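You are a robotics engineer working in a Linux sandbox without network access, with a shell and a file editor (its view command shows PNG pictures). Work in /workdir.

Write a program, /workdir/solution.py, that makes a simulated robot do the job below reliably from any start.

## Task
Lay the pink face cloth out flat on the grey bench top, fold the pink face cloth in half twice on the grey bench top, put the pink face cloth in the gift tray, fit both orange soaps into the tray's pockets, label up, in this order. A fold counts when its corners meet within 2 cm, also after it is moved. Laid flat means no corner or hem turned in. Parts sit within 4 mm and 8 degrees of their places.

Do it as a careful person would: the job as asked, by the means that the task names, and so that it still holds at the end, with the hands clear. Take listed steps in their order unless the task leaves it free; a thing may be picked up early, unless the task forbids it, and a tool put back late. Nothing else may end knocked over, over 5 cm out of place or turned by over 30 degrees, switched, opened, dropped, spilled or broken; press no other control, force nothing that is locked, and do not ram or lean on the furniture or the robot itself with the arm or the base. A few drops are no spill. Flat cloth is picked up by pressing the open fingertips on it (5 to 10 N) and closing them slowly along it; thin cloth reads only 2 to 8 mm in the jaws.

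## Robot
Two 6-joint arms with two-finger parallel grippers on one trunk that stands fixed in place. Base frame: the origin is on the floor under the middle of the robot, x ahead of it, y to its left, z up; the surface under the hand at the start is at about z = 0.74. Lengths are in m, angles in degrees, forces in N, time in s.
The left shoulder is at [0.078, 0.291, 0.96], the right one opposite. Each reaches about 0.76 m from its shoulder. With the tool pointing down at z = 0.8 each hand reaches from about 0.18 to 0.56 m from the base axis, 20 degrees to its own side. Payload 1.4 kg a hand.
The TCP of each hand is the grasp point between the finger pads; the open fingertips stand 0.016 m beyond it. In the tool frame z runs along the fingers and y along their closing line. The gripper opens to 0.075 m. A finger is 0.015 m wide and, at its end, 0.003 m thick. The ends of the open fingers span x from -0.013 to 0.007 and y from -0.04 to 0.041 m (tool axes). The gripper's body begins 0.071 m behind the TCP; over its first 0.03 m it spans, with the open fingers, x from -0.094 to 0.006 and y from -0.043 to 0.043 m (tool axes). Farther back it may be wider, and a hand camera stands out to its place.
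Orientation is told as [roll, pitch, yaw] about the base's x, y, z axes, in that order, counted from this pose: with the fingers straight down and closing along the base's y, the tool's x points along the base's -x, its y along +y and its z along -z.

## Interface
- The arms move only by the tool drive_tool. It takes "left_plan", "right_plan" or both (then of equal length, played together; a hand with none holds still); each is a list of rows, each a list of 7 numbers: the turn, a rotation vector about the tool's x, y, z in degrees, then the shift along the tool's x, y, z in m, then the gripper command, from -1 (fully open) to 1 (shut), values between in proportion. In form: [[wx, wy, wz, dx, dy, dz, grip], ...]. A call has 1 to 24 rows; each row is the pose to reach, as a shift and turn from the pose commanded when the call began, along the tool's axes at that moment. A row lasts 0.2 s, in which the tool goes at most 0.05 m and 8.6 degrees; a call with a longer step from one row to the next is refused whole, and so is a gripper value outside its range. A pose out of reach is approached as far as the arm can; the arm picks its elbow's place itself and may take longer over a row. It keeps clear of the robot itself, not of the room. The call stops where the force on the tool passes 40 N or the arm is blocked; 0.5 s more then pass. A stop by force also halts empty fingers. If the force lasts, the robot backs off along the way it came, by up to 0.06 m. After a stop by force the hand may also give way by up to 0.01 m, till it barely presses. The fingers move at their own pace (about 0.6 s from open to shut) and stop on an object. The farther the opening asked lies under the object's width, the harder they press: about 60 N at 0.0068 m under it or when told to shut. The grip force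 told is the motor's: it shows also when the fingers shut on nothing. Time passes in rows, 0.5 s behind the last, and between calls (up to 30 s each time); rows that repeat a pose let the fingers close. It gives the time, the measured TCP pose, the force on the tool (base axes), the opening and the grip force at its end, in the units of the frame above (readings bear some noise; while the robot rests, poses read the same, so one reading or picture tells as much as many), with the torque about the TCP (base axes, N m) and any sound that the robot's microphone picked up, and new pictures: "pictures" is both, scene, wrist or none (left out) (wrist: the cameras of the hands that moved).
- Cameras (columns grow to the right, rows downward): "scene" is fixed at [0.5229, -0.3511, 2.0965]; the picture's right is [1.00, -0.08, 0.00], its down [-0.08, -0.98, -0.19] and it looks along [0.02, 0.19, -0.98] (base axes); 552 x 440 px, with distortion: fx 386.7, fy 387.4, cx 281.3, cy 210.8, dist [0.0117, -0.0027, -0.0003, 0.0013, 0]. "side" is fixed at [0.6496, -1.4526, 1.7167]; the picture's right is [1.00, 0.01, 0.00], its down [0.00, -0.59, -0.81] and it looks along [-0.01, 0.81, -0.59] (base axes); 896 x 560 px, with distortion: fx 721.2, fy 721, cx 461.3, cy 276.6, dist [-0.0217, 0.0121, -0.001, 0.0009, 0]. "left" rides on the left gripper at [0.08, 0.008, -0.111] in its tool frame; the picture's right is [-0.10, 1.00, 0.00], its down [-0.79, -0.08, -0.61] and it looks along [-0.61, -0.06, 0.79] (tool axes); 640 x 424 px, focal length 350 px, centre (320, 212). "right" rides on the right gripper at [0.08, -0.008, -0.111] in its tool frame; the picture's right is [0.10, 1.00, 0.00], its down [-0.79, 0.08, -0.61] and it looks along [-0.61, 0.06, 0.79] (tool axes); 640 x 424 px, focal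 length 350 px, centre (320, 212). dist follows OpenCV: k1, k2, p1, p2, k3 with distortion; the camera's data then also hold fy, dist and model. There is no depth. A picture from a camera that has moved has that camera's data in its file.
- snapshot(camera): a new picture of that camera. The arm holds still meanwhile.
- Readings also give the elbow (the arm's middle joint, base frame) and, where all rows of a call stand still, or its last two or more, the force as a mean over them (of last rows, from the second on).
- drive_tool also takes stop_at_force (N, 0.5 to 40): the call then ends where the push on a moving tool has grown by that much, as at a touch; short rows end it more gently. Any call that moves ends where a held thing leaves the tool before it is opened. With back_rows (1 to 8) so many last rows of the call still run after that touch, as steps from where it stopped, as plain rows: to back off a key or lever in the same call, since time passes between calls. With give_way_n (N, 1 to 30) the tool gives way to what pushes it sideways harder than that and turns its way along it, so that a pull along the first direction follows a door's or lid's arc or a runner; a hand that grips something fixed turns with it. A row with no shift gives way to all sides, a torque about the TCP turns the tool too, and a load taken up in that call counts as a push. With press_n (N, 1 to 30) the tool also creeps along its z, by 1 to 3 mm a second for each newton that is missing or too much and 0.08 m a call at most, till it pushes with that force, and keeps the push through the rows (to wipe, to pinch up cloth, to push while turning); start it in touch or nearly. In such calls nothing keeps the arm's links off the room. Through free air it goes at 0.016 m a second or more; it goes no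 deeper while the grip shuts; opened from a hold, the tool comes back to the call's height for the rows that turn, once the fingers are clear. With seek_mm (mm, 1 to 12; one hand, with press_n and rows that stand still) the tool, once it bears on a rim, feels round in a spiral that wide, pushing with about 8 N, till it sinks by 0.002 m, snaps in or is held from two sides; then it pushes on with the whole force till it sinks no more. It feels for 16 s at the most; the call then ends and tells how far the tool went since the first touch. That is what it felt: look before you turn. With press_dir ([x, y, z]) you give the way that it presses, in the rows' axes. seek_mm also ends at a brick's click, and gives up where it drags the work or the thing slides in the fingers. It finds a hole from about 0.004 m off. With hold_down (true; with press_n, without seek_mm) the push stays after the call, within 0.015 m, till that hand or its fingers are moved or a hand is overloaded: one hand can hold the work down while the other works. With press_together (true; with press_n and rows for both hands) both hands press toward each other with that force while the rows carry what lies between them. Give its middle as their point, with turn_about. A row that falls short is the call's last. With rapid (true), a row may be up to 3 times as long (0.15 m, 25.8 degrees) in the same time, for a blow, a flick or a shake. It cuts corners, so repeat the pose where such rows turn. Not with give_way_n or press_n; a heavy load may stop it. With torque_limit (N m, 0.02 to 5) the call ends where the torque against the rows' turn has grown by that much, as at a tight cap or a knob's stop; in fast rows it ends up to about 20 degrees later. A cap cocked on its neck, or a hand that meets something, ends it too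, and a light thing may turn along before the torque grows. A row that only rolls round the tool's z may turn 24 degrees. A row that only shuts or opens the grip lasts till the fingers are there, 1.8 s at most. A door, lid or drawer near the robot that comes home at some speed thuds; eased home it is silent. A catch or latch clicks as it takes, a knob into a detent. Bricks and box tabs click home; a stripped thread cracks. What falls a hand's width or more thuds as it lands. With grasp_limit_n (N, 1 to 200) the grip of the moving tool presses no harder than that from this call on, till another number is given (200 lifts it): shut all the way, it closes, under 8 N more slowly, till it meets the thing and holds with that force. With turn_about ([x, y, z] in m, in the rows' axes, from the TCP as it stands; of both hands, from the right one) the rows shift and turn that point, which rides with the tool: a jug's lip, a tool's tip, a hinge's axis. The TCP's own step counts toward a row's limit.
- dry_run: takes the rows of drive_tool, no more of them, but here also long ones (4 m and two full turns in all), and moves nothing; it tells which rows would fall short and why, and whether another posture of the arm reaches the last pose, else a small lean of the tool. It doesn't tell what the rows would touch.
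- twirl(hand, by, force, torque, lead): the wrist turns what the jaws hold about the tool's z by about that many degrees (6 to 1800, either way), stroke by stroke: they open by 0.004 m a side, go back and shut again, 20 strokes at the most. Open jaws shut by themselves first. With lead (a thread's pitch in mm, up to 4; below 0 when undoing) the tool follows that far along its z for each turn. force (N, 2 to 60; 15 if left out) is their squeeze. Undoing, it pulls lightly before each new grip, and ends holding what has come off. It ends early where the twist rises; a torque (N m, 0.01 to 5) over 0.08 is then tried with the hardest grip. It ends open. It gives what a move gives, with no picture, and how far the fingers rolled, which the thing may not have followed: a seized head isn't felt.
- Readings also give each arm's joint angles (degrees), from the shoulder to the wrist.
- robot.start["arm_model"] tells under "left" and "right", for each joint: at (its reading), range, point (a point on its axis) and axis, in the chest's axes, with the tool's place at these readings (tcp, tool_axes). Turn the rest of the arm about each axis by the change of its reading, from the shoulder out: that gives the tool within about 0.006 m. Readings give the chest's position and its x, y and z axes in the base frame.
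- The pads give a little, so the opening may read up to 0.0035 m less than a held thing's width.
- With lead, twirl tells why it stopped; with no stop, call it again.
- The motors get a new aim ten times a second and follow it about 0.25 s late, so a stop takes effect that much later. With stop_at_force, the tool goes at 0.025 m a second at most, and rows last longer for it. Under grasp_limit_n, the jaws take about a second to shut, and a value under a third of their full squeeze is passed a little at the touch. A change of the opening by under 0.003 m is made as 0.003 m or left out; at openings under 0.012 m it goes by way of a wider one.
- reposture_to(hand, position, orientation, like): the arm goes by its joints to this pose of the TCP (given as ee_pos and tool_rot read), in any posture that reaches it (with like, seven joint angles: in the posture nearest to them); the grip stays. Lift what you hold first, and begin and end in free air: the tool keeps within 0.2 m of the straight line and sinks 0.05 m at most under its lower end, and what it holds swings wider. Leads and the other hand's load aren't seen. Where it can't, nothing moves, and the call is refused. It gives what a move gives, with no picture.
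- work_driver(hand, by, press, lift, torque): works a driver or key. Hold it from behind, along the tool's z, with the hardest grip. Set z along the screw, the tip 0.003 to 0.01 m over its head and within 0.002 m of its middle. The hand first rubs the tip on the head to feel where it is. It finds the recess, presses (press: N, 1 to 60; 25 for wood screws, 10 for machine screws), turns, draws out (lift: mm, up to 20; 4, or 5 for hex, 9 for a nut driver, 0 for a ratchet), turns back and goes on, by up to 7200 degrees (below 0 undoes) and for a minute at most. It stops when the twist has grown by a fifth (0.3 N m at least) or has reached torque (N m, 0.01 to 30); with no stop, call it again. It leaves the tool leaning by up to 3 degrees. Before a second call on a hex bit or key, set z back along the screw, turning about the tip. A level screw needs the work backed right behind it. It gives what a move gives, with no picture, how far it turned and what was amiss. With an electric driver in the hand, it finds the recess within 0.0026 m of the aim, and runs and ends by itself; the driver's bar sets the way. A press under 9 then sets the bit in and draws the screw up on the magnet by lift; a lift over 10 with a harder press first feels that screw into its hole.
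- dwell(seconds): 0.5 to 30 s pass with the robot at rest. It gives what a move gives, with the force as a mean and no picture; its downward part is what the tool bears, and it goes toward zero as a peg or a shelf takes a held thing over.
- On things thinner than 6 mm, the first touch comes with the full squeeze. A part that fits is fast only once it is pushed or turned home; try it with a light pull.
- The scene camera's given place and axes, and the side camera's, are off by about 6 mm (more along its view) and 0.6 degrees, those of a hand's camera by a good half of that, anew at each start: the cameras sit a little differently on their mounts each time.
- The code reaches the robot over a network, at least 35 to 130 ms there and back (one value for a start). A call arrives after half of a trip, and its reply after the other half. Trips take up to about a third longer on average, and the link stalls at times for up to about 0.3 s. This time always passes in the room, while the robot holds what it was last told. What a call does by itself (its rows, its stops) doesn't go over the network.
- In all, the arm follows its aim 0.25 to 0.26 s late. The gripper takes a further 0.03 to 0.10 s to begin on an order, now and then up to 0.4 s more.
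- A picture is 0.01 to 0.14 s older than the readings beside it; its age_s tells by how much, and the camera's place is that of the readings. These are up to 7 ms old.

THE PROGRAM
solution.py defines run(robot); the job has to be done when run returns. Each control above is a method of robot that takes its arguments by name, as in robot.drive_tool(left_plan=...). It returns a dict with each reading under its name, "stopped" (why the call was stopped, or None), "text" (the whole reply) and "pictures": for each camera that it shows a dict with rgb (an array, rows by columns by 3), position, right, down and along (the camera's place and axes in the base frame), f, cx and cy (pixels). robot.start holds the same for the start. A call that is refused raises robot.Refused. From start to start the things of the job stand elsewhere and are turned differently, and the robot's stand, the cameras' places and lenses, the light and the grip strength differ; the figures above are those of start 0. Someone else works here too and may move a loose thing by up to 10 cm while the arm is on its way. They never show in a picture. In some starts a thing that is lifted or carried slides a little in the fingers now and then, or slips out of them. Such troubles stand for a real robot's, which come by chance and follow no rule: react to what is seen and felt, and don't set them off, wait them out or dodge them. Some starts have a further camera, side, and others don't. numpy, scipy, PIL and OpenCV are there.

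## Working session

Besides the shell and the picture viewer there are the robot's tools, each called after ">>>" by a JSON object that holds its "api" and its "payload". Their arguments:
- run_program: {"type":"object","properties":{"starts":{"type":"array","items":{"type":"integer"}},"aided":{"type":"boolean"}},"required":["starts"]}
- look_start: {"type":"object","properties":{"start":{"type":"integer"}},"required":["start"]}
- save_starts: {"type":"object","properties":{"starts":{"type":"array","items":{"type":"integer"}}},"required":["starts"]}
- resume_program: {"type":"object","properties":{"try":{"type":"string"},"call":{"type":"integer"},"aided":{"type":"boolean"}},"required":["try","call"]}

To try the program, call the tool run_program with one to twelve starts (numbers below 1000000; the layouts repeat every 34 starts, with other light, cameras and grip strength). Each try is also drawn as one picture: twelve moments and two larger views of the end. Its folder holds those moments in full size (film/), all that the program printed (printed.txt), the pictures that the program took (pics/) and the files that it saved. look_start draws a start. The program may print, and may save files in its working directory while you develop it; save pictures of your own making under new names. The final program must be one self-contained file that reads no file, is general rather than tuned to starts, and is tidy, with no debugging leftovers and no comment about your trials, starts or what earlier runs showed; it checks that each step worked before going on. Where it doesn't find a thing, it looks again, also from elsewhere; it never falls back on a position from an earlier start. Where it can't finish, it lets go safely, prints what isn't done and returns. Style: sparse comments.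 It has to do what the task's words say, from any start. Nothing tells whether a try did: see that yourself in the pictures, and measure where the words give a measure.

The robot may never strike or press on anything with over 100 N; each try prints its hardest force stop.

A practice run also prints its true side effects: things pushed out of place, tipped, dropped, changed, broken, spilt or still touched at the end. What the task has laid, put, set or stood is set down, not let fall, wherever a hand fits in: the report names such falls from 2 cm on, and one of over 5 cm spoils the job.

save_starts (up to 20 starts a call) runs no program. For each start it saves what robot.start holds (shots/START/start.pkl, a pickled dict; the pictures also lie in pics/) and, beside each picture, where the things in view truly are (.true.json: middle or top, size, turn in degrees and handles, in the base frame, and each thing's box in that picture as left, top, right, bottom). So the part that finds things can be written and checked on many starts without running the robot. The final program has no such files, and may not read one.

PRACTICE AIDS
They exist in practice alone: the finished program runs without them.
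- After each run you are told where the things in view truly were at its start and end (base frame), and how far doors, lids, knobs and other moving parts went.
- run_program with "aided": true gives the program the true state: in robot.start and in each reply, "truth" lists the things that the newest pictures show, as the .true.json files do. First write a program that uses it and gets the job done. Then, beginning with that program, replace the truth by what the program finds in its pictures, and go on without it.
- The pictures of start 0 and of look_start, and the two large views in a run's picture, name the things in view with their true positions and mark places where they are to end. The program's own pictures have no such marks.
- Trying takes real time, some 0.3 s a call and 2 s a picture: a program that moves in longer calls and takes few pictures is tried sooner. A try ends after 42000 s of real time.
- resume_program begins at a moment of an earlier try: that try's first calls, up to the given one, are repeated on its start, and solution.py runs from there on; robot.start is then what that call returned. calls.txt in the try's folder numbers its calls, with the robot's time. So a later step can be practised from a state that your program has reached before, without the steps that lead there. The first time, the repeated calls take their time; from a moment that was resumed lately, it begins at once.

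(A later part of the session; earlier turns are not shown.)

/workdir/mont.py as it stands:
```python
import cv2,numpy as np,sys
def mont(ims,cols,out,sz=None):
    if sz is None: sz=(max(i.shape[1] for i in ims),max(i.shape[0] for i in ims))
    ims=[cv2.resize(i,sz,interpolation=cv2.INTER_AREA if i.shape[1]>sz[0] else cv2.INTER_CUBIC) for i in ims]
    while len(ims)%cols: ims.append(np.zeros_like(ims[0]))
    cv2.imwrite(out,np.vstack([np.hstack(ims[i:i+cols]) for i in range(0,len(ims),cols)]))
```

```bash
cd /workdir; for r in 045 046 047 050; do for d in runs/${r}_start*; do f=$d/log.txt; [ -f $f ] || continue; echo "== ${d##*/}"; awk '/^STOW/{c++} c==1' $f | grep -E "^ST (held|down|stow)|^BED" | head -4 | cut -c1-120; done; done 2>/dev/null | grep -v "^ST held" | head -190
```

```text
== 045_start68
ST down B[-6, -9] C[-14, -12] D[-6, -9] max=18 z [31, 43, 57, 64] A [68, -639] top 73 t=222
ST stow B[-12, -4] C[-5, -15] D[8, -17] max=24 z [8, 8, 15, 24] A [26, -635] top 57 t=231
BED along -82.0 68.0 across -84.0 48.0 area 0.245 overhang -0.013 tray [ 0.52  -0.181]
== 045_start69
ST down B[2, -4] C[-5, -5] D[2, -5] max=7 z [31, 37, 56, 63] A [-328, -456] top 69 t=269
ST stow B[-6, 1] C[-12, 6] D[5, 0] max=18 z [8, 13, 22, 27] A [-359, -465] top 47 t=277
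BED along -69.0 76.0 across -84.0 52.0 area 0.251 overhang -0.01 tray [ 0.398 -0.325]
== 045_start71
ST down B[-40, -52] C[-45, -64] D[-44, -58] max=78 z [8, 27, 43, 53] A [315, -486] top 64 t=225
ST stow B[-53, -64] C[-74, -65] D[-59, -63] max=98 z [8, 8, 14, 22] A [315, -486] top 64 t=234
BED along -25.0 117.0 across -92.0 45.0 area 0.24 overhang 0.019 tray [ 0.473 -0.223]
== 045_start75
ST down B[4, 2] C[-8, -7] D[-4, -4] max=14 z [23, 34, 54, 55] A [-65, -649] top 57 t=198
ST stow B[-8, -8] C[-23, -13] D[-15, -5] max=27 z [8, 10, 15, 34] A [-85, -641] top 47 t=206
BED along -83.0 72.0 across -96.0 46.0 area 0.265 overhang -0.001 tray [ 0.499 -0.305]
== 045_start77
ST down B[-7, 39] C[-10, 25] D[-14, 26] max=40 z [33, 48, 51, 68] A [415, -445] top 68 t=220
ST stow B[-16, 25] C[-37, 19] D[-33, 20] max=41 z [33, 11, 8, 19] A [415, -445] top 46 t=229
BED along -55.0 90.0 across -104.0 44.0 area 0.277 overhang 0.007 tray [ 0.544 -0.074]
== 045_start80
ST down B[0, -7] C[-10, -28] D[-4, -26] max=30 z [34, 35, 57, 56] A [-294, -443] top 66 t=197
ST stow B[-11, -2] C[-11, -20] D[0, -21] max=23 z [12, 10, 14, 24] A [-316, -454] top 53 t=205
BED along -61.0 95.0 across -90.0 48.0 area 0.242 overhang -0.007 tray [ 0.434 -0.248]
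== 045_start82
ST down B[9, -11] C[0, -11] D[1, -2] max=14 z [23, 33, 42, 65] A [87, -775] top 65 t=178
ST stow B[-5, -12] C[-21, -13] D[-18, -6] max=25 z [8, 8, 23, 35] A [71, -772] top 42 t=186
BED along -75.0 74.0 across -88.0 55.0 area 0.255 overhang -0.009 tray [ 0.583 -0.383]
== 045_start83
ST down B[-1, -6] C[-14, 1] D[-4, -11] max=16 z [27, 36, 61, 54] A [42, -518] top 61 t=216
ST stow B[-11, -13] C[-18, -6] D[-5, -20] max=21 z [10, 8, 24, 37] A [21, -510] top 52 t=224
BED along -51.0 94.0 across -71.0 63.0 area 0.231 overhang -0.002 tray [ 0.442 -0.143]
== 045_start84
ST down B[-2, -9] C[-10, -16] D[-9, -21] max=23 z [29, 34, 48, 53] A [325, -648] top 57 t=190
ST stow B[6, -13] C[-12, -15] D[2, -19] max=19 z [8, 8, 15, 24] A [300, -659] top 46 t=198
BED along -69.0 83.0 across -89.0 49.0 area 0.265 overhang -0.008 tray [ 0.513 -0.469]
== 045_start92
ST down B[-1, 12] C[-8, -4] D[-4, -17] max=28 z [36, 42, 48, 57] A [-301, -518] top 61 t=269
ST stow B[-8, 2] C[-18, -9] D[-1, -25] max=28 z [9, 18, 19, 14] A [-317, -520] top 53 t=279
BED along -72.0 80.0 across -91.0 48.0 area 0.244 overhang -0.006 tray [ 0.471 -0.144]
== 045_start94
ST down B[-11, -13] C[-16, -21] D[-11, -20] max=27 z [35, 31, 54, 55] A [-342, -539] top 67 t=263
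ST stow B[-21, -13] C[-27, -18] D[-11, -23] max=33 z [12, 8, 15, 24] A [-359, -540] top 51 t=271
BED along -86.0 66.0 across -91.0 43.0 area 0.255 overhang -0.006 tray [ 0.421 -0.36 ]
== 045_start99
ST down B[-1, -20] C[-13, -20] D[-8, -13] max=24 z [44, 46, 63, 66] A [75, -581] top 71 t=266
ST stow B[-17, -13] C[-29, -19] D[-14, -8] max=34 z [32, 24, 38, 50] A [62, -592] top 57 t=277
BED along 6.0 149.0 across -161.0 -17.0 area 0.247 overhang 0.064 tray [ 0.457 -0.134]
== 046_start104
ST down B[8, -10] C[11, -8] D[13, 3] max=14 z [29, 34, 47, 59] A [-134, -652] top 59 t=228
ST stow B[-11, -3] C[-9, -1] D[5, 0] max=16 z [8, 10, 18, 29] A [-149, -654] top 47 t=237
BED along -83.0 68.0 across -76.0 70.0 area 0.26 overhang -0.013 tray [ 0.534 -0.197]
== 046_start106
ST down B[11, -11] C[9, -9] D[15, -5] max=16 z [9, 24, 53, 52] A [-398, -467] top 53 t=213
ST stow B[-16, -11] C[-13, -12] D[-1, -11] max=19 z [8, 8, 28, 27] A [-404, -474] top 47 t=221
BED along -81.0 78.0 across -75.0 67.0 area 0.263 overhang -0.017 tray [ 0.479 -0.33 ]
== 046_start107
ST down B[-3, -6] C[-8, -15] D[-7, -25] max=26 z [33, 38, 49, 60] A [-2, -630] top 64 t=236
ST stow B[-7, -6] C[-6, -15] D[11, -30] max=32 z [8, 8, 13, 26] A [-41, -625] top 47 t=246
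BED along -80.0 70.0 across -82.0 63.0 area 0.255 overhang -0.014 tray [ 0.547 -0.21 ]
== 046_start108
ST down B[-5, 0] C[-18, -2] D[-9, -9] max=18 z [19, 26, 55, 45] A [-280, -501] top 55 t=197
ST stow B[-1, -3] C[0, -4] D[14, -13] max=19 z [8, 13, 28, 30] A [-332, -503] top 47 t=207
BED along -65.0 86.0 across -63.0 88.0 area 0.259 overhang -0.009 tray [ 0.477 -0.155]
== 046_start110
ST down B[0, -2] C[-4, 1] D[1, -5] max=8 z [28, 40, 52, 62] A [-208, -616] top 67 t=209
ST stow B[2, -3] C[0, 2] D[17, -9] max=20 z [8, 13, 22, 25] A [-246, -614] top 47 t=217
BED along -84.0 57.0 across -60.0 82.0 area 0.256 overhang -0.012 tray [ 0.432 -0.334]
== 046_start112
ST down B[9, 0] C[4, 6] D[8, -5] max=11 z [21, 38, 52, 60] A [259, -636] top 65 t=236
ST stow B[-8, 5] C[-9, 6] D[7, -6] max=20 z [8, 12, 27, 32] A [242, -640] top 49 t=245
BED along -70.0 84.0 across -70.0 73.0 area 0.256 overhang -0.013 tray [ 0.602 -0.246]
== 046_start113
ST down B[6, 4] C[-8, 15] D[3, 11] max=18 z [25, 37, 63, 56] A [-449, -456] top 63 t=182
ST stow B[-3, -1] C[-8, 8] D[5, 1] max=16 z [8, 12, 35, 38] A [-477, -447] top 49 t=191
BED along -98.0 62.0 across -73.0 82.0 area 0.257 overhang -0.0 tray [ 0.492 -0.325]
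== 046_start115
ST down B[3, 11] C[-3, 13] D[24, -3] max=31 z [25, 25, 69, 55] A [-261, -550] top 69 t=219
ST stow B[-11, 8] C[-16, 8] D[21, -10] max=41 z [8, 11, 36, 33] A [-280, -548] top 51 t=228
BED along -70.0 76.0 across -83.0 61.0 area 0.243 overhang -0.012 tray [ 0.523 -0.188]
== 046_start119
ST down B[-5, 2] C[-23, 4] D[-10, -11] max=23 z [20, 26, 54, 46] A [-350, -582] top 60 t=202
ST stow B[-22, -2] C[-24, -7] D[-12, -20] max=25 z [13, 24, 49, 41] A [-370, -575] top 65 t=211
BED along -52.0 93.0 across -62.0 72.0 area 0.218 overhang -0.003 tray [ 0.504 -0.361]
== 046_start121
ST down B[3, -3] C[-1, -6] D[-1, -1] max=6 z [30, 45, 62, 66] A [-119, -600] top 66 t=222
ST stow B[-9, 7] C[7, 3] D[9, 4] max=18 z [8, 20, 26, 31] A [-156, -605] top 54 t=231
BED along -80.0 75.0 across -88.0 56.0 area 0.254 overhang -0.008 tray [ 0.49 -0.24]
== 046_start122
ST down B[10, -9] C[0, 2] D[9, -1] max=15 z [26, 38, 62, 58] A [-352, -492] top 62 t=196
ST stow B[0, -5] C[-2, 1] D[13, -7] max=17 z [8, 12, 31, 34] A [-376, -490] top 50 t=204
BED along -79.0 69.0 across -69.0 74.0 area 0.249 overhang -0.016 tray [ 0.467 -0.287]
== 046_start123
ST down B[15, -10] C[9, -14] D[12, 0] max=18 z [31, 34, 56, 58] A [-148, -610] top 61 t=222
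ST stow B[6, -14] C[6, -17] D[10, -7] max=18 z [8, 12, 24, 34] A [-174, -601] top 52 t=231
BED along -71.0 76.0 across -62.0 79.0 area 0.244 overhang -0.017 tray [ 0.493 -0.306]
== 047_start124
ST down B[11, -5] C[0, 0] D[10, 6] max=13 z [37, 38, 69, 60] A [-42, -651] top 69 t=204
ST stow B[-7, 3] C[-11, 10] D[5, 14] max=16 z [8, 11, 23, 31] A [-60, -660] top 44 t=212
BED along -90.0 64.0 across -76.0 67.0 area 0.275 overhang -0.007 tray [ 0.464 -0.308]
== 047_start125
ST stow B[-12, 7] C[0, 5] D[3, 2] max=15 z [3, 9, 20, 25] A [-25, -512] top 41 t=262
BED along 435.0 575.0 across -56.0 81.0 area 0.255 overhang 0.432 tray [ 0.529 -0.376]
== 047_start126
ST down B[4, 3] C[-7, -5] D[6, -9] max=14 z [28, 39, 63, 56] A [423, -324] top 66 t=251
ST stow B[6, -1] C[3, 2] D[18, -5] max=19 z [8, 14, 25, 28] A [378, -326] top 42 t=260
BED along -82.0 64.0 across -68.0 70.0 area 0.249 overhang -0.015 tray [ 0.477 -0.13 ]
== 047_start127
ST down B[0, -6] C[-13, 2] D[-4, 1] max=15 z [27, 35, 65, 59] A [-288, -536] top 65 t=229
ST stow B[1, -7] C[-3, 3] D[12, -2] max=16 z [8, 13, 26, 28] A [-324, -534] top 45 t=238
BED along -68.0 78.0 across -67.0 79.0 area 0.249 overhang -0.017 tray [ 0.46  -0.243]
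== 047_start128
== 047_start129
ST down B[0, 1] C[-12, 10] D[-2, 5] max=16 z [29, 43, 65, 63] A [-83, -588] top 65 t=183
ST stow B[-3, 0] C[-3, 1] D[11, -3] max=14 z [8, 13, 25, 29] A [-120, -580] top 49 t=191
BED along -77.0 70.0 across -77.0 67.0 area 0.246 overhang -0.02 tray [ 0.446 -0.251]
== 047_start130
ST down B[8, 4] C[-4, 4] D[1, -2] max=12 z [38, 42, 64, 65] A [462, -436] top 65 t=218
ST stow B[-8, 12] C[-11, 11] D[-7, 6] max=15 z [8, 8, 21, 30] A [434, -448] top 42 t=226
BED along -70.0 74.0 across -86.0 63.0 area 0.255 overhang -0.008 tray [ 0.551 -0.211]
== 047_start131
ST down B[16, 1] C[8, -6] D[11, 11] max=17 z [28, 37, 59, 60] A [380, -530] top 60 t=195
ST stow B[-4, -2] C[3, -8] D[4, 6] max=14 z [8, 12, 19, 30] A [363, -524] top 48 t=203
BED along -82.0 71.0 across -71.0 69.0 area 0.254 overhang -0.015 tray [ 0.416 -0.446]
== 047_start132
ST down B[-5, -8] C[-12, -3] D[-3, 3] max=13 z [30, 36, 56, 62] A [-523, -418] top 65 t=207
ST stow B[-3, -5] C[-13, 4] D[3, 3] max=16 z [8, 13, 20, 31] A [-560, -413] top 44 t=216
BED along -81.0 70.0 across -68.0 79.0 area 0.258 overhang -0.015 tray [ 0.432 -0.371]
== 047_start133
== 047_start134
ST down B[5, -4] C[-12, 0] D[-1, -10] max=17 z [21, 40, 66, 61] A [-106, -608] top 66 t=217
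ST stow B[-8, 11] C[-9, 10] D[4, -2] max=17 z [8, 15, 35, 33] A [-129, -624] top 47 t=225
BED along -88.0 62.0 across -77.0 67.0 area 0.265 overhang -0.008 tray [ 0.478 -0.232]
== 047_start135
ST down B[11, 8] C[1, 11] D[5, 10] max=13 z [39, 37, 63, 65] A [-5, -591] top 65 t=204
ST stow B[-8, 11] C[-12, 16] D[-8, 14] max=20 z [8, 11, 24, 29] A [-21, -601] top 43 t=212
BED along -84.0 68.0 across -80.0 66.0 area 0.282 overhang -0.014 tray [ 0.426 -0.262]
== 050_start125
ST down B[4, -10] C[-6, -1] D[1, -25] max=25 z [20, 36, 64, 49] A [86, -697] top 64 t=246
ST stow B[-6, 4] C[-5, 9] D[7, -13] max=25 z [8, 16, 37, 26] A [64, -707] top 50 t=255
BED along -60.0 86.0 across -92.0 52.0 area 0.259 overhang -0.009 tray [ 0.529 -0.376]
== 050_start128
ST down B[4, -7] C[-8, 0] D[1, -7] max=14 z [29, 42, 67, 61] A [-352, -536] top 71 t=346
ST stow B[-8, 5] C[0, 1] D[15, -8] max=26 z [8, 13, 30, 27] A [-384, -537] top 61 t=353
BED along -100.0 50.0 across -87.0 47.0 area 0.238 overhang 0.003 tray [ 0.425 -0.367]
== 050_start131
ST down B[12, 5] C[6, 10] D[7, 11] max=13 z [42, 43, 61, 66] A [-523, -491] top 66 t=199
ST stow B[0, 10] C[9, 19] D[9, 16] max=21 z [8, 13, 25, 35] A [-552, -492] top 44 t=207
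BED along -81.0 73.0 across -87.0 78.0 area 0.288 overhang -0.01 tray [ 0.416 -0.447]
== 050_start137
ST down B[9, -12] C[-2, -6] D[6, -7] max=15 z [28, 36, 68, 63] A [-344, -436] top 68 t=186
ST stow B[-4, -8] C[-11, 2] D[5, -3] max=16 z [8, 14, 31, 34] A [-363, -440] top 44 t=194
BED along -70.0 72.0 across -62.0 74.0 area 0.247 overhang -0.022 tray [ 0.405 -0.32 ]
== 050_start138
ST down B[3, 0] C[-4, -1] D[-5, -10] max=13 z [26, 43, 55, 68] A [-109, -641] top 71 t=197
ST stow B[4, 0] C[-5, 1] D[7, -10] max=16 z [9, 15, 22, 25] A [-150, -642] top 48 t=206
BED along -77.0 76.0 across -67.0 89.0 area 0.266 overhang -0.007 tray [ 0.54  -0.187]
== 050_start139
ST down B[3, -1] C[-11, -2] D[-5, -6] max=14 z [26, 39, 65, 64] A [229, -518] top 65 t=270
ST stow B[-16, -2] C[-30, -12] D[-19, -15] max=32 z [8, 9, 19, 27] A [206, -512] top 45 t=279
BED along -67.0 82.0 across -62.0 71.0 area 0.251 overhang -0.017 tray [ 0.476 -0.203]
== 050_start140
ST down B[4, 4] C[-3, 2] D[-5, 4] max=9 z [26, 35, 50, 71] A [-299, -444] top 71 t=193
ST stow B[-8, 6] C[-12, 8] D[-9, 7] max=14 z [8, 13, 22, 36] A [-331, -445] top 46 t=201
BED along -70.0 78.0 across -66.0 79.0 area 0.253 overhang -0.017 tray [ 0.433 -0.22 ]
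== 050_start205
ST down B[9, -12] C[3, -4] D[10, -12] max=16 z [31, 38, 62, 61] A [-349, -430] top 65 t=247
ST stow B[-3, -9] C[-3, -4] D[11, -11] max=16 z [8, 14, 23, 25] A [-375, -428] top 44 t=255
BED along -64.0 82.0 across -61.0 81.0 area 0.26 overhang -0.015 tray [ 0.403 -0.326]
== 050_start206
ST down B[8, -2] C[-3, -2] D[1, -3] max=10 z [32, 41, 64, 67] A [-115, -652] top 67 t=234
ST stow B[-8, -8] C[-12, -9] D[-9, -10] max=15 z [8, 8, 27, 34] A [-141, -632] top 45 t=243
BED along -86.0 76.0 across -73.0 77.0 area 0.258 overhang -0.01 tray [ 0.525 -0.192]
== 050_start207
ST down B[15, -12] C[1, -5] D[10, -5] max=19 z [26, 39, 70, 64] A [229, -514] top 70 t=396
ST stow B[-22, 5] C[-24, 0] D[-10, -1] max=24 z [18, 22, 40, 41] A [220, -522] top 56 t=405
BED along -55.0 90.0 across -75.0 59.0 area 0.224 overhang -0.008 tray [ 0.463 -0.201]
== 050_start213
ST down B[13, 5] C[0, -2] D[2, 2] max=15 z [27, 35, 62, 70] A [-393, -476] top 70 t=304
ST stow B[-12, 18] C[-11, -1] D[-9, 6] max=22 z [8, 8, 23, 32] A [-406, -483] top 47 t=315
BED along -66.0 80.0 across -68.0 80.0 area 0.266 overhang -0.017 tray [ 0.531 -0.094]
== 050_start214
ST down B[-2, 3] C[-15, 1] D[-7, -5] max=15 z [30, 37, 64, 59] A [300, -547] top 64 t=218
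ST stow B[-14, 9] C[-10, 2] D[4, -8] max=24 z [8, 8, 30, 25] A [270, -542] top 49 t=227
BED along -59.0 87.0 across -66.0 75.0 area 0.26 overhang -0.011 tray [ 0.551 -0.203]
```

```bash
cd /workdir; cat src/a_base.py; cat mm.py; ls runs/050_start139 runs/050_start139/pics | tail -40
```

```text
"""Spread a face cloth, fold it twice, lay it in the gift tray and seat two soaps."""
import itertools
import math
import re

import cv2
import numpy as np
from scipy.optimize import least_squares
from scipy.spatial.transform import Rotation as Rot

BENCH = 0.74
TIP = 0.016
SPAN = 0.075
CLOTH = 0.265
SIGN = {'left': 1.0, 'right': -1.0}
HANDS = tuple(SIGN)
UP = np.array([0.0, 0.0, 1.0])
DOWN = np.diag([-1.0, 1.0, -1.0])


class Failed(Exception):
    """A step that did not work."""


# ---------------------------------------------------------------- geometry

def norm(v):
    return float(np.linalg.norm(v))


def unit(v):
    return np.asarray(v, float) / max(norm(v), 1e-9)


def bearing(v):
    return math.degrees(math.atan2(v[1], v[0]))


def heading(a):
    return np.array([math.cos(math.radians(a)), math.sin(math.radians(a))])


def left_of(v):
    return np.array([-v[1], v[0]])


def wrap(a, period=360):
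    return (a + period / 2) % period - period / 2


def rx(a):
    c, s = math.cos(a), math.sin(a)
    return np.array([[1, 0, 0], [0, c, -s], [0, s, c]])


def ry(a):
    c, s = math.cos(a), math.sin(a)
    return np.array([[c, 0, s], [0, 1, 0], [-s, 0, c]])


def rz(a):
    c, s = math.cos(a), math.sin(a)
    return np.array([[c, -s, 0], [s, c, 0], [0, 0, 1]])


def turn_of(vector):
    return cv2.Rodrigues(np.asarray(vector, float))[0]


def turn_between(a, b):
    return Rot.from_matrix(a.T @ b).as_rotvec()


def tool(yaw, pitch=0.0, roll=0.0):
    """Fingers down and closing across `yaw`; pitch points them along it, roll to its left."""
    return rz(math.radians(yaw)) @ rx(math.radians(roll)) @ ry(-math.radians(pitch)) @ DOWN


def over(xy, height, R):
    """TCP position that has the fingertips `height` above the bench at xy."""
    return np.array([xy[0], xy[1], BENCH + height]) - TIP * R[:, 2]


def tips(p, R):
    return p + TIP * R[:, 2]


# ---------------------------------------------------------------- arm model

UPPER, FORE, WRIST, BEND = 0.264, 0.2522, 0.0737, math.radians(13.76)
HAND = np.array([0.044, 0.0, 0.1666])
LIMITS = np.radians([[-144, 169], [-84, 114], [38, 171], [-82, 82], [7, 173], [-112, 112]])
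STIFFNESS = np.array([80.0, 80.0, 80.0, 10.0, 10.0, 10.0])
FRICTION = np.radians([0.3, 1.2, 0.9, 0.65, 0.4, 0.55])
# Spheres round the gripper, the wrist and the camera: tool x, y, z and radius.
BULK = np.array([[0, 0.03, 0, 0.012], [0, -0.03, 0, 0.012], [-0.02, 0.04, -0.09, 0.022],
                 [-0.02, -0.04, -0.09, 0.022], [-0.06, 0, -0.095, 0.045],
                 [-0.044, 0, -0.1666, 0.069], [0.09, 0, -0.111, 0.02]])
PLATFORM = np.array([0.175, 0.41, 0.865])


def base_of(hand):
    return np.array([0.06, 0.3 * SIGN[hand], 0.96])


def forward(hand, q):
    """TCP position, orientation and position Jacobian at joint angles q."""
    s = SIGN[hand]
    A = rz(-s * q[0])

    def link(a):
        return A[:, 0] * math.sin(a) + UP * math.cos(a)

    shoulder = base_of(hand) + 0.02 * A[:, 0]
    elbow = shoulder + UPPER * link(q[1])
    knuckle = elbow + FORE * link(q[1] + q[2] - BEND)
    pitch = q[1] + q[2] + q[3]
    wrist = knuckle + WRIST * link(pitch)
    B = A @ ry(pitch - math.pi)
    C = B @ rx(s * (q[4] - math.pi / 2))
    R = C @ rz(s * q[5]) @ DOWN
    p = wrist + R @ HAND
    axes = np.array([-s * UP, A[:, 1], A[:, 1], A[:, 1], s * B[:, 0], s * C[:, 2]])
    points = np.array([base_of(hand), shoulder, elbow, knuckle, wrist, wrist])
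    return p, R, np.cross(axes, p - points).T


def inverse(hand, p, R):
    s = SIGN[hand]
    w = p - R @ HAND - base_of(hand)
    azimuth = math.atan2(w[1], w[0])
    M = rz(-azimuth) @ R @ DOWN
    pitch = math.atan2(M[0, 2], M[2, 2]) + math.pi
    x = math.hypot(w[0], w[1]) - 0.02 - WRIST * math.sin(pitch)
    z = w[2] - WRIST * math.cos(pitch)
    k = (x * x + z * z - UPPER ** 2 - FORE ** 2) / (2 * UPPER * FORE)
    if abs(k) > 1:
        return None
    bend = math.acos(k)
    lift = math.atan2(x, z) - math.atan2(FORE * math.sin(bend), UPPER + FORE * k)
    side = math.asin(-max(-1.0, min(1.0, M[1, 2])))
    return np.array([-s * azimuth, lift, bend + BEND, pitch - lift - bend - BEND,
                     s * side + math.pi / 2, s * math.atan2(M[1, 0], M[1, 1])])


def reaches(hand, p, R):
    q = inverse(hand, p, R)
    if q is None or (q < LIMITS[:, 0]).any() or (q > LIMITS[:, 1]).any():
        return False
    centres = p + BULK[:, :3] @ R.T
    beyond = np.maximum(np.c_[centres[:, 0], abs(centres[:, 1]), centres[:, 2]] - PLATFORM, 0)
    post = np.linalg.norm(centres[:, :2] - base_of(hand)[:2], axis=1) - 0.06
    return bool((np.minimum(np.linalg.norm(beyond, axis=1), post) > BULK[:, 3]).all())


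def gap_between(a, b):
    """Free room between two grippers at poses a and b."""
    ca, cb = a[0] + BULK[:, :3] @ a[1].T, b[0] + BULK[:, :3] @ b[1].T
    return float((np.linalg.norm(ca[:, None] - cb, axis=2) - BULK[:, 3, None] - BULK[:, 3]).min())


def leaning(hand, xy, height, R):
    """The pose nearest to R with the fingertips at a place, leaning as far as the reach needs."""
    out = unit(np.asarray(xy) - base_of(hand)[:2])
    axis = np.array([out[1], -out[0], 0])
    for twist in (0, 10, -10, 20, -20, 35, -35):
        for tilt in [*range(0, 76, 2), *range(-2, -30, -2)]:
            Q = turn_of(axis * math.radians(tilt)) @ rz(math.radians(twist)) @ R
            if reaches(hand, over(xy, height, Q), Q):
                return over(xy, height, Q), Q
    raise Failed(f'the {hand} hand cannot reach [{xy[0]:.2f}, {xy[1]:.2f}]')


def grasps(hand, xy, wanted, slack=0):
    """Ways to set the fingertips down at xy, near one of the (yaw, roll) wanted: (cost, orientation)."""
    found = []
    margin = 0.012 * unit(np.asarray(xy) - base_of(hand)[:2])
    for rank, (yaw, roll) in enumerate(wanted):
        for off in range(-slack, slack + 1, 10 if slack > 20 else 5):
            for pitch in range(-32, 37, 4):
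                R = tool(yaw + off, pitch, roll)
                if all(reaches(hand, over(xy + k * margin, z, R), R) for k, z in ((-0.5, -0.02), (1, 0), (1, 0.04))):
                    found.append((abs(off) + 0.7 * abs(pitch) + 12 * rank, R))
    return sorted(found, key=lambda f: f[0])


def across(direction):
    """Both ways of closing the fingers across a direction."""
    return [(bearing(direction), 0), (bearing(direction) + 180, 0)]


def along(inward, lean):
    """Both ways of closing the fingers along a direction, pointing into it by `lean`."""
    return [(bearing(inward) - 90, lean), (bearing(inward) + 90, -lean)]


def yaw_of(R):
    return bearing(R[:, 1]) - 90


def pitch_of(R):
    return math.degrees(math.asin(R[:2, 2] @ heading(yaw_of(R))))


import cv2,sys
from mont import mont
ims=[]
for a in sys.argv[2:]:
    run,*ns=a.split(',')
    for n in ns:
        import glob
        f=glob.glob(f'runs/{run}/pics/{n}*.png')[0]; im=cv2.imread(f)
        if 'scene' in f:
            import numpy as np
            h=cv2.cvtColor(im,cv2.COLOR_BGR2LAB)[...,1].astype(int); h=cv2.blur(h.astype(np.float32),(15,15)); y,x=np.unravel_index(h.argmax(),h.shape)
            im=cv2.resize(cv2.getRectSubPix(im,(150,100),(float(x),float(y))),(640,424),interpolation=cv2.INTER_CUBIC)
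        elif 'side' not in f: im=im[::-1,::-1].copy()
        cv2.putText(im,run[4:]+' '+n,(3,24),0,0.8,(0,0,255),2); ims.append(im)
mont(ims,int(sys.argv[1]),'v/m0.png',(400,265))
142_left.json
142_left.png
142_right.json
142_right.png
155_scene.json
155_scene.png
157_left.json
157_left.png
162_left.json
162_left.png
168_left.json
168_left.png
176_left.json
176_left.png
180_left.json
180_left.png
184_left.json
184_left.png
197_scene.json
197_scene.png
199_right.json
199_right.png
201_right.json
201_right.png
205_right.json
205_right.png
211_right.json
211_right.png
215_right.json
215_right.png
217_right.json
217_right.png
223_scene.json
223_scene.png
228_right.json
228_right.png
233_right.json
233_right.png
238_scene.json
238_scene.png
```

```bash
cd /workdir; for s in 139 207 214 128 138; do ls runs/050_start$s/pics/*.png | xargs -n1 basename | tr '\n' ' ' | awk '{print}' | fold -w 250 | tail -3; echo; done; cat src/d_things.py | sed -n 1,200p
```

```text
000_left.png 000_right.png 000_scene.png 000_side.png 003_scene.png 005_left.png 009_left.png 022_scene.png 024_left.png 029_left.png 043_scene.png 045_left.png 050_left.png 063_scene.png 067_left.png 072_left.png 085_scene.png 089_left.png 089_right
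.png 094_left.png 094_right.png 111_scene.png 113_left.png 113_right.png 118_left.png 118_right.png 123_left.png 123_right.png 130_left.png 130_right.png 133_left.png 133_right.png 137_left.png 137_right.png 142_left.png 142_right.png 155_scene.png 1
57_left.png 162_left.png 168_left.png 176_left.png 180_left.png 184_left.png 197_scene.png 199_right.png 201_right.png 205_right.png 211_right.png 215_right.png 217_right.png 223_scene.png 228_right.png 233_right.png 238_scene.png 

62_scene.png 165_left.png 165_right.png 170_left.png 170_right.png 176_left.png 176_right.png 181_left.png 181_right.png 197_scene.png 199_left.png 199_right.png 203_left.png 203_right.png 208_left.png 208_right.png 213_left.png 213_right.png 219_lef
t.png 219_right.png 222_left.png 222_right.png 226_left.png 226_right.png 231_left.png 231_right.png 244_scene.png 246_left.png 249_left.png 254_left.png 263_left.png 266_left.png 270_left.png 283_scene.png 285_right.png 287_right.png 291_right.png 2
96_right.png 299_right.png 304_scene.png 309_right.png 314_right.png 318_scene.png 320_right.png 325_right.png 330_right.png 333_right.png 348_scene.png 350_left.png 353_left.png 365_scene.png 

000_left.png 000_right.png 000_scene.png 000_side.png 003_scene.png 005_left.png 010_left.png 023_scene.png 025_left.png 030_left.png 044_scene.png 050_left.png 050_right.png 054_left.png 054_right.png 072_scene.png 076_left.png 076_right.png 081_lef
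t.png 081_right.png 087_left.png 087_right.png 094_left.png 094_right.png 098_left.png 098_right.png 101_left.png 101_right.png 106_left.png 106_right.png 120_scene.png 122_left.png 126_left.png 132_left.png 141_left.png 144_left.png 148_left.png 162
_scene.png 164_right.png 166_right.png 170_right.png 176_right.png 178_right.png 184_scene.png 189_right.png 194_right.png 199_scene.png 

163_right.png 168_left.png 168_right.png 174_left.png 174_right.png 181_left.png 181_right.png 184_left.png 184_right.png 187_left.png 187_right.png 192_left.png 192_right.png 205_scene.png 207_left.png 211_left.png 216_left.png 225_left.png 228_left
.png 232_left.png 245_scene.png 247_right.png 249_right.png 253_right.png 258_right.png 261_right.png 266_scene.png 271_right.png 276_right.png 280_scene.png 282_right.png 285_right.png 301_scene.png 303_left.png 306_left.png 318_scene.png 320_left.p
ng 325_left.png 337_scene.png 339_left.png 343_left.png 355_scene.png 

000_left.png 000_right.png 000_scene.png 000_side.png 003_scene.png 005_left.png 009_left.png 022_scene.png 026_left.png 026_right.png 032_left.png 032_right.png 050_scene.png 052_left.png 052_right.png 057_left.png 057_right.png 063_left.png 063_rig
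ht.png 070_left.png 070_right.png 074_left.png 074_right.png 077_left.png 077_right.png 083_left.png 083_right.png 097_scene.png 099_left.png 103_left.png 109_left.png 118_left.png 122_left.png 127_left.png 140_scene.png 142_right.png 144_right.png 1
50_right.png 155_right.png 158_right.png 163_scene.png 168_right.png 173_right.png 178_scene.png 


# ---------------------------------------------------------------- the tray and the soaps

# The tray's frame lies at the middle of its rim, x toward the pockets; a soap's at its centre, x lengthwise.
TRAY = np.array([0.134, 0.103, 0.032])
WALL, DIVIDER = 0.006, 0.069
BED, HALF_BED = np.array([-0.031, 0, -0.027]), 0.097
POCKETS = np.array([[0.1, 0.0462, -0.003], [0.1, -0.0462, -0.003]])
LIP, POCKET_DEPTH = np.array([0.022, 0.0277, 0]), 0.008
SOAP, ROUND, BAND = np.array([0.026, 0.02, 0.01]), 0.0018, 0.0143
CUBE = np.array([[x, y, z] for x in (1, -1) for y in (1, -1) for z in (1, -1)])
BRIGHT, WARM, WOODEN = np.array([[0.4, 0.4, 0.4], [1, 0, -1], [1, 1, -1]])


def level_pose(xy, z, yaw):
    return np.array([xy[0], xy[1], z]), rz(math.radians(yaw))


def points_of(pose, points):
    return pose[0] + np.asarray(points, float) @ pose[1].T


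def within(frame, pose):
    """A pose as told in another's frame."""
    return frame[1].T @ (pose[0] - frame[0]), frame[1].T @ pose[1]


def carried(frame, pose):
    return frame[0] + frame[1] @ pose[0], frame[1] @ pose[1]


def tray_edges():
    """Edges as (start, end, the way across them, the colour that is lost on crossing)."""
    x, y = TRAY[:2] - WALL / 2
    bars = [((-x, y, 0), (x, y, 0)), ((x, y, 0), (x, -y, 0)), ((x, -y, 0), (-x, -y, 0)),
            ((-x, -y, 0), (-x, y, 0)), ((DIVIDER, y, 0), (DIVIDER, -y, 0))]
    edges = []
    for a, b in np.array(bars):
        run = unit(b - a) * WALL
        for out in (np.cross(run, UP), np.cross(UP, run)):
            edges.append((a + run + out / 2, b - run + out / 2, out, WOODEN))
    for pocket, side in itertools.product(POCKETS, ((1, 0, 0), (-1, 0, 0), (0, 1, 0), (0, -1, 0))):
        middle, run = pocket + side * LIP, 0.9 * np.cross(side, UP) * LIP
        edges.append((middle - run, middle + run, -np.array(side), BRIGHT))
    return edges


def soap_edges(eye):
    """The edges of a soap that are seen from `eye`, a point in its frame."""
    x, y, z = np.eye(3)
    core, edges = SOAP - ROUND, []
    faces = [s * axis for axis in (z, y, x) for s in (1, -1)]
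    shown = [face @ eye > abs(face) @ SOAP + 0.05 * norm(eye) for face in faces]
    for i, face in enumerate(faces):
        for j, other in enumerate(faces):
            if not shown[i] or face @ other or shown[j] and i > 0:
                continue
            run, axis = np.cross(face, other), (face + other) * core
            out = unit(face + other) if shown[j] else unit(np.cross(run, eye - axis))
            middle, end = axis + ROUND * out * np.sign(out @ (face + other)), abs(run) @ core
            spans = [(-end, -BAND - 0.001), (BAND + 0.001, end)] if run @ x else [(-end, end)]
            if shown[j]:
                spans = [(0.002 - BAND, BAND - 0.002)] if run @ x else spans
            edges += [(middle + a * run, middle + b * run, other, BRIGHT if shown[j] else WARM) for a, b in spans]
        if shown[i] and not face @ x:
            run = np.cross(face, x) * core
            edges += [(face * SOAP + s * BAND * x - run, face * SOAP + s * BAND * x + run, -s * x, WARM)
                      for s in (1, -1)]
    return edges


def fit_edges(view, edges, pose, doubt, step, blurs):
    """Pull a pose, known to `doubt` (shifts, turns), onto the picture's edges: (share of them found, pose)."""
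    rows = [(a + f * (b - a), unit(b - a), unit(out), colour) for a, b, out, colour in edges
            for f in np.linspace(0, 1, int(norm(b - a) / step) + 2)]
    points, tangents, outs, colours = map(np.array, zip(*rows))
    image = cv2.GaussianBlur(view.rgb / view.grey.astype(np.float32), (0, 0), 0.7)
    prior = np.diag(1 / np.r_[doubt[:3], np.radians(doubt[3:])] ** 2)
    x = np.zeros(6)

    def moved(x):
        return pose[0] + x[:3], turn_of(x[3:]) @ pose[1]

    def project(x, offset=0):
        return view.pixels(points_of(moved(x), points + offset))

    def drops(at, normal, offsets):
        uv = (at[:, None] + offsets[:, None] * normal[:, None]).astype(np.float32)
        gap = (1.2 * normal[:, None]).astype(np.float32)
        before, after = (cv2.remap(image, uv + s * gap, None, cv2.INTER_LINEAR) for s in (-1, 1))
        seen = np.minimum(*(cv2.remap(view.seen, uv + 2 * s * gap, None, cv2.INTER_NEAREST) for s in (-1, 1)))
        return np.maximum(((before - after) * colours[:, None]).sum(-1), 0) * seen, seen

    for blur in blurs:
        at = project(x)
        normal = (project(x, 1e-3 * tangents) - at)[:, ::-1] * [1, -1]
        normal *= np.sign((normal * (project(x, 1e-3 * outs) - at)).sum(1, keepdims=True))
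        normal /= np.linalg.norm(normal, axis=1, keepdims=True) + 1e-9
        offsets = np.arange(-2 * blur - 1, 2 * blur + 1.1, 0.5)
        pull = drops(at, normal, offsets)[0] ** 3 * np.exp(-0.5 * (offsets / blur) ** 2)
        shift = pull @ offsets / (pull.sum(1) + 1e-9)
        weight = np.minimum(np.cbrt(pull.max(1)) / 0.15, 1) ** 2 / (blur ** 2 + 2 * shift ** 2) / 4
        J = np.stack([((project(x + d) - at) * normal).sum(1) / 1e-4 for d in 1e-4 * np.eye(6)], 1)
        x += np.linalg.solve(J.T * weight @ J + prior, J.T @ (weight * shift) * 1.3 - prior @ x)
    drop, seen = drops(project(x), normal, np.zeros(1))
    return float(np.minimum(drop / 0.12, 1).sum() / max(seen.sum(), 0.25 * len(seen))), moved(x)


def fit_tray(view, pose, doubt, blurs=(8, 6, 5, 4, 3, 3, 2, 2, 1.5, 1.5, 1.5)):
    return fit_edges(view, tray_edges(), pose, doubt, 0.003, blurs)


def fit_soap(view, pose, doubt, blurs=(8, 6, 5, 4, 3, 3, 2, 2)):
    for stage in (blurs, (2, 1.5, 1.5, 1.5)):
        edges = soap_edges(pose[1].T @ (view.at - pose[0]))
        if not edges:
            return 0.0, pose
        score, pose = fit_edges(view, edges, pose, doubt, 0.0012, stage)
    return score, pose


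def best_of(fits):
    return max(fits, key=lambda fit: fit[0])


def rough_tray(view, low, high, yaws):
    """The place and yaw, but for a half turn, at which the tray's outline best fits the wood in view."""
    patch = Patch(view, low, high, 0.004, BENCH + 0.02)
    wood, (a, b) = (2 * patch.wood() - 1) * patch.seen * (1 - patch.pink()), TRAY[:2]
    margin = [(s * (a + 0.02), 0, 0.015, b) for s in (1, -1)] + [(0, s * (b + 0.02), a, 0.015) for s in (1, -1)]
    scores = np.array([patch.mean_over(wood, yaw, (0, 0, a, b)) - 0.5 * patch.mean_over(wood, yaw, *margin)
                       for yaw in yaws])
    k, row, column = np.unravel_index(scores.argmax(), scores.shape)
    DBG['rough'] = round(float(scores.max()), 2)  #DEV
    return (patch.xy[row, column], yaws[k]) if scores.max() > 0.2 else None


def find_tray(view, least=0.35):
    """The tray's pose in a fixed camera's picture, or None."""
    rough = rough_tray(view, (0.05, -0.85), (1.0, 0.75), np.arange(0, 180, 5))
    if rough is None:
        return None
    score, pose = best_of(fit_tray(view, level_pose(rough[0], BENCH + TRAY[2], rough[1] + flip),
                                   (0.02, 0.02, 0.005, 0.3, 0.3, 5), (4, 3, 3, 2, 2, 1.5, 1.5))
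                          for flip in (0, 180))
    DBG['tray'] = DBG['rough'], score  #DEV
    return pose if score > least else None


def sight_tray(view, guess, least=0.62):
    """The tray's full pose in a hand camera's picture, or None."""
    doubt = (0.02, 0.02, 0.012, 4, 4, 5)
    fits = [fit_tray(view, guess, doubt)]
    if fits[0][0] < 0.85:
        rough = rough_tray(view, guess[0][:2] - 0.3, guess[0][:2] + 0.3,
                           bearing(guess[1][:, 0]) + np.arange(-30, 31, 5))
        for dx, dy in [(0, 0), (1, 0), (-1, 0), (0, 1), (0, -1), (1, 1), (1, -1), (-1, 1), (-1, -1)] if rough else []:
            start = level_pose(rough[0] + 0.011 * np.array([dx, dy]), BENCH + TRAY[2], rough[1])
            fits.append(fit_tray(view, start, doubt, (14, 12, 10, 8, 8, 6, 6, 5, 4, 3, 3, 2, 2, 1.5, 1.5)))
    score, pose = best_of(fits)
    DBG['tray'] = [round(f[0], 2) for f in fits]  #DEV
    return pose if score > least else None


def sight_soap(view, guess, spread=0.008):
    """The full pose of a soap that lies about at `guess`, or None."""
    doubt = (0.01, 0.01, 0.008, 4, 4, 10)
    offsets = [(0, 0, 0), (1, 0, 0), (-1, 0, 0), (0, 1, 0), (0, -1, 0), (0, 0, 1), (0, 0, -1)]
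    fits = [fit_soap(view, (guess[0] + spread * np.array(offset), guess[1]), doubt) for offset in offsets]
    score, pose = best_of(fits)
    DBG['soap'] = [round(f[0], 2) for f in fits]  #DEV
    return pose if score > 0.6 else None


def find_soaps(view, low=(0.1, -0.7), high=(0.78, 0.6), z=BENCH + 0.014):
    """Rough poses of the soaps that lie label up, the clearest first."""
    patch = Patch(view, low, high, 0.002, z + SOAP[2])
    orange = ramp(patch.red + patch.yellow, 0, 0.9) * patch.seen
    green = ramp(patch.red, 0, -0.4) * (patch.yellow > -0.02) * patch.seen
    middle, half, yaws, scores = (SOAP[0] + BAND) / 2, (SOAP[0] - BAND) / 2, np.arange(0, 180, 10), []
    for yaw in yaws:
        ends = np.minimum(*(patch.mean_over(orange, yaw, (s * middle, 0, half, SOAP[1])) for s in (1, -1)))
        band = patch.mean_over(orange, yaw, (0, 0, BAND - 0.003, SOAP[1]))
        stripe = np.maximum(*(patch.mean_over(green, yaw, (0, s * 0.015, 0.012, 0.005)) for s in (1, -1)))
        scores.append(np.maximum(ends - band, 0) * (0.25 + ramp(stripe, 0.02, 0.3)))
    scores = np.array(scores)
    best, found = scores.max(0), []
    while best.max() > max(0.08, 0.25 * scores.max()) and len(found) < 2:
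        spot = np.unravel_index(best.argmax(), best.shape)
        DBG.setdefault('soaps', []).append(round(float(best.max()), 2))  #DEV
        found.append(level_pose(patch.xy[spot], z, yaws[scores[:, spot[0], spot[1]].argmax()]))
        best[np.linalg.norm(patch.xy - patch.xy[spot], axis=2) < 0.055] = 0
    DBG.setdefault('soaps', []).append(round(float(best.max()), 2))  #DEV
    return found


DBG = {}  #DEV
```

```bash
cd /workdir; python3 mm.py 4 050_start139,217,228,233,238 050_start207,299,309,314,318 050_start214,178,189,194,199 050_start128,261,271,276,280 050_start138,158,168,173,178
```

```text
(no output)
```

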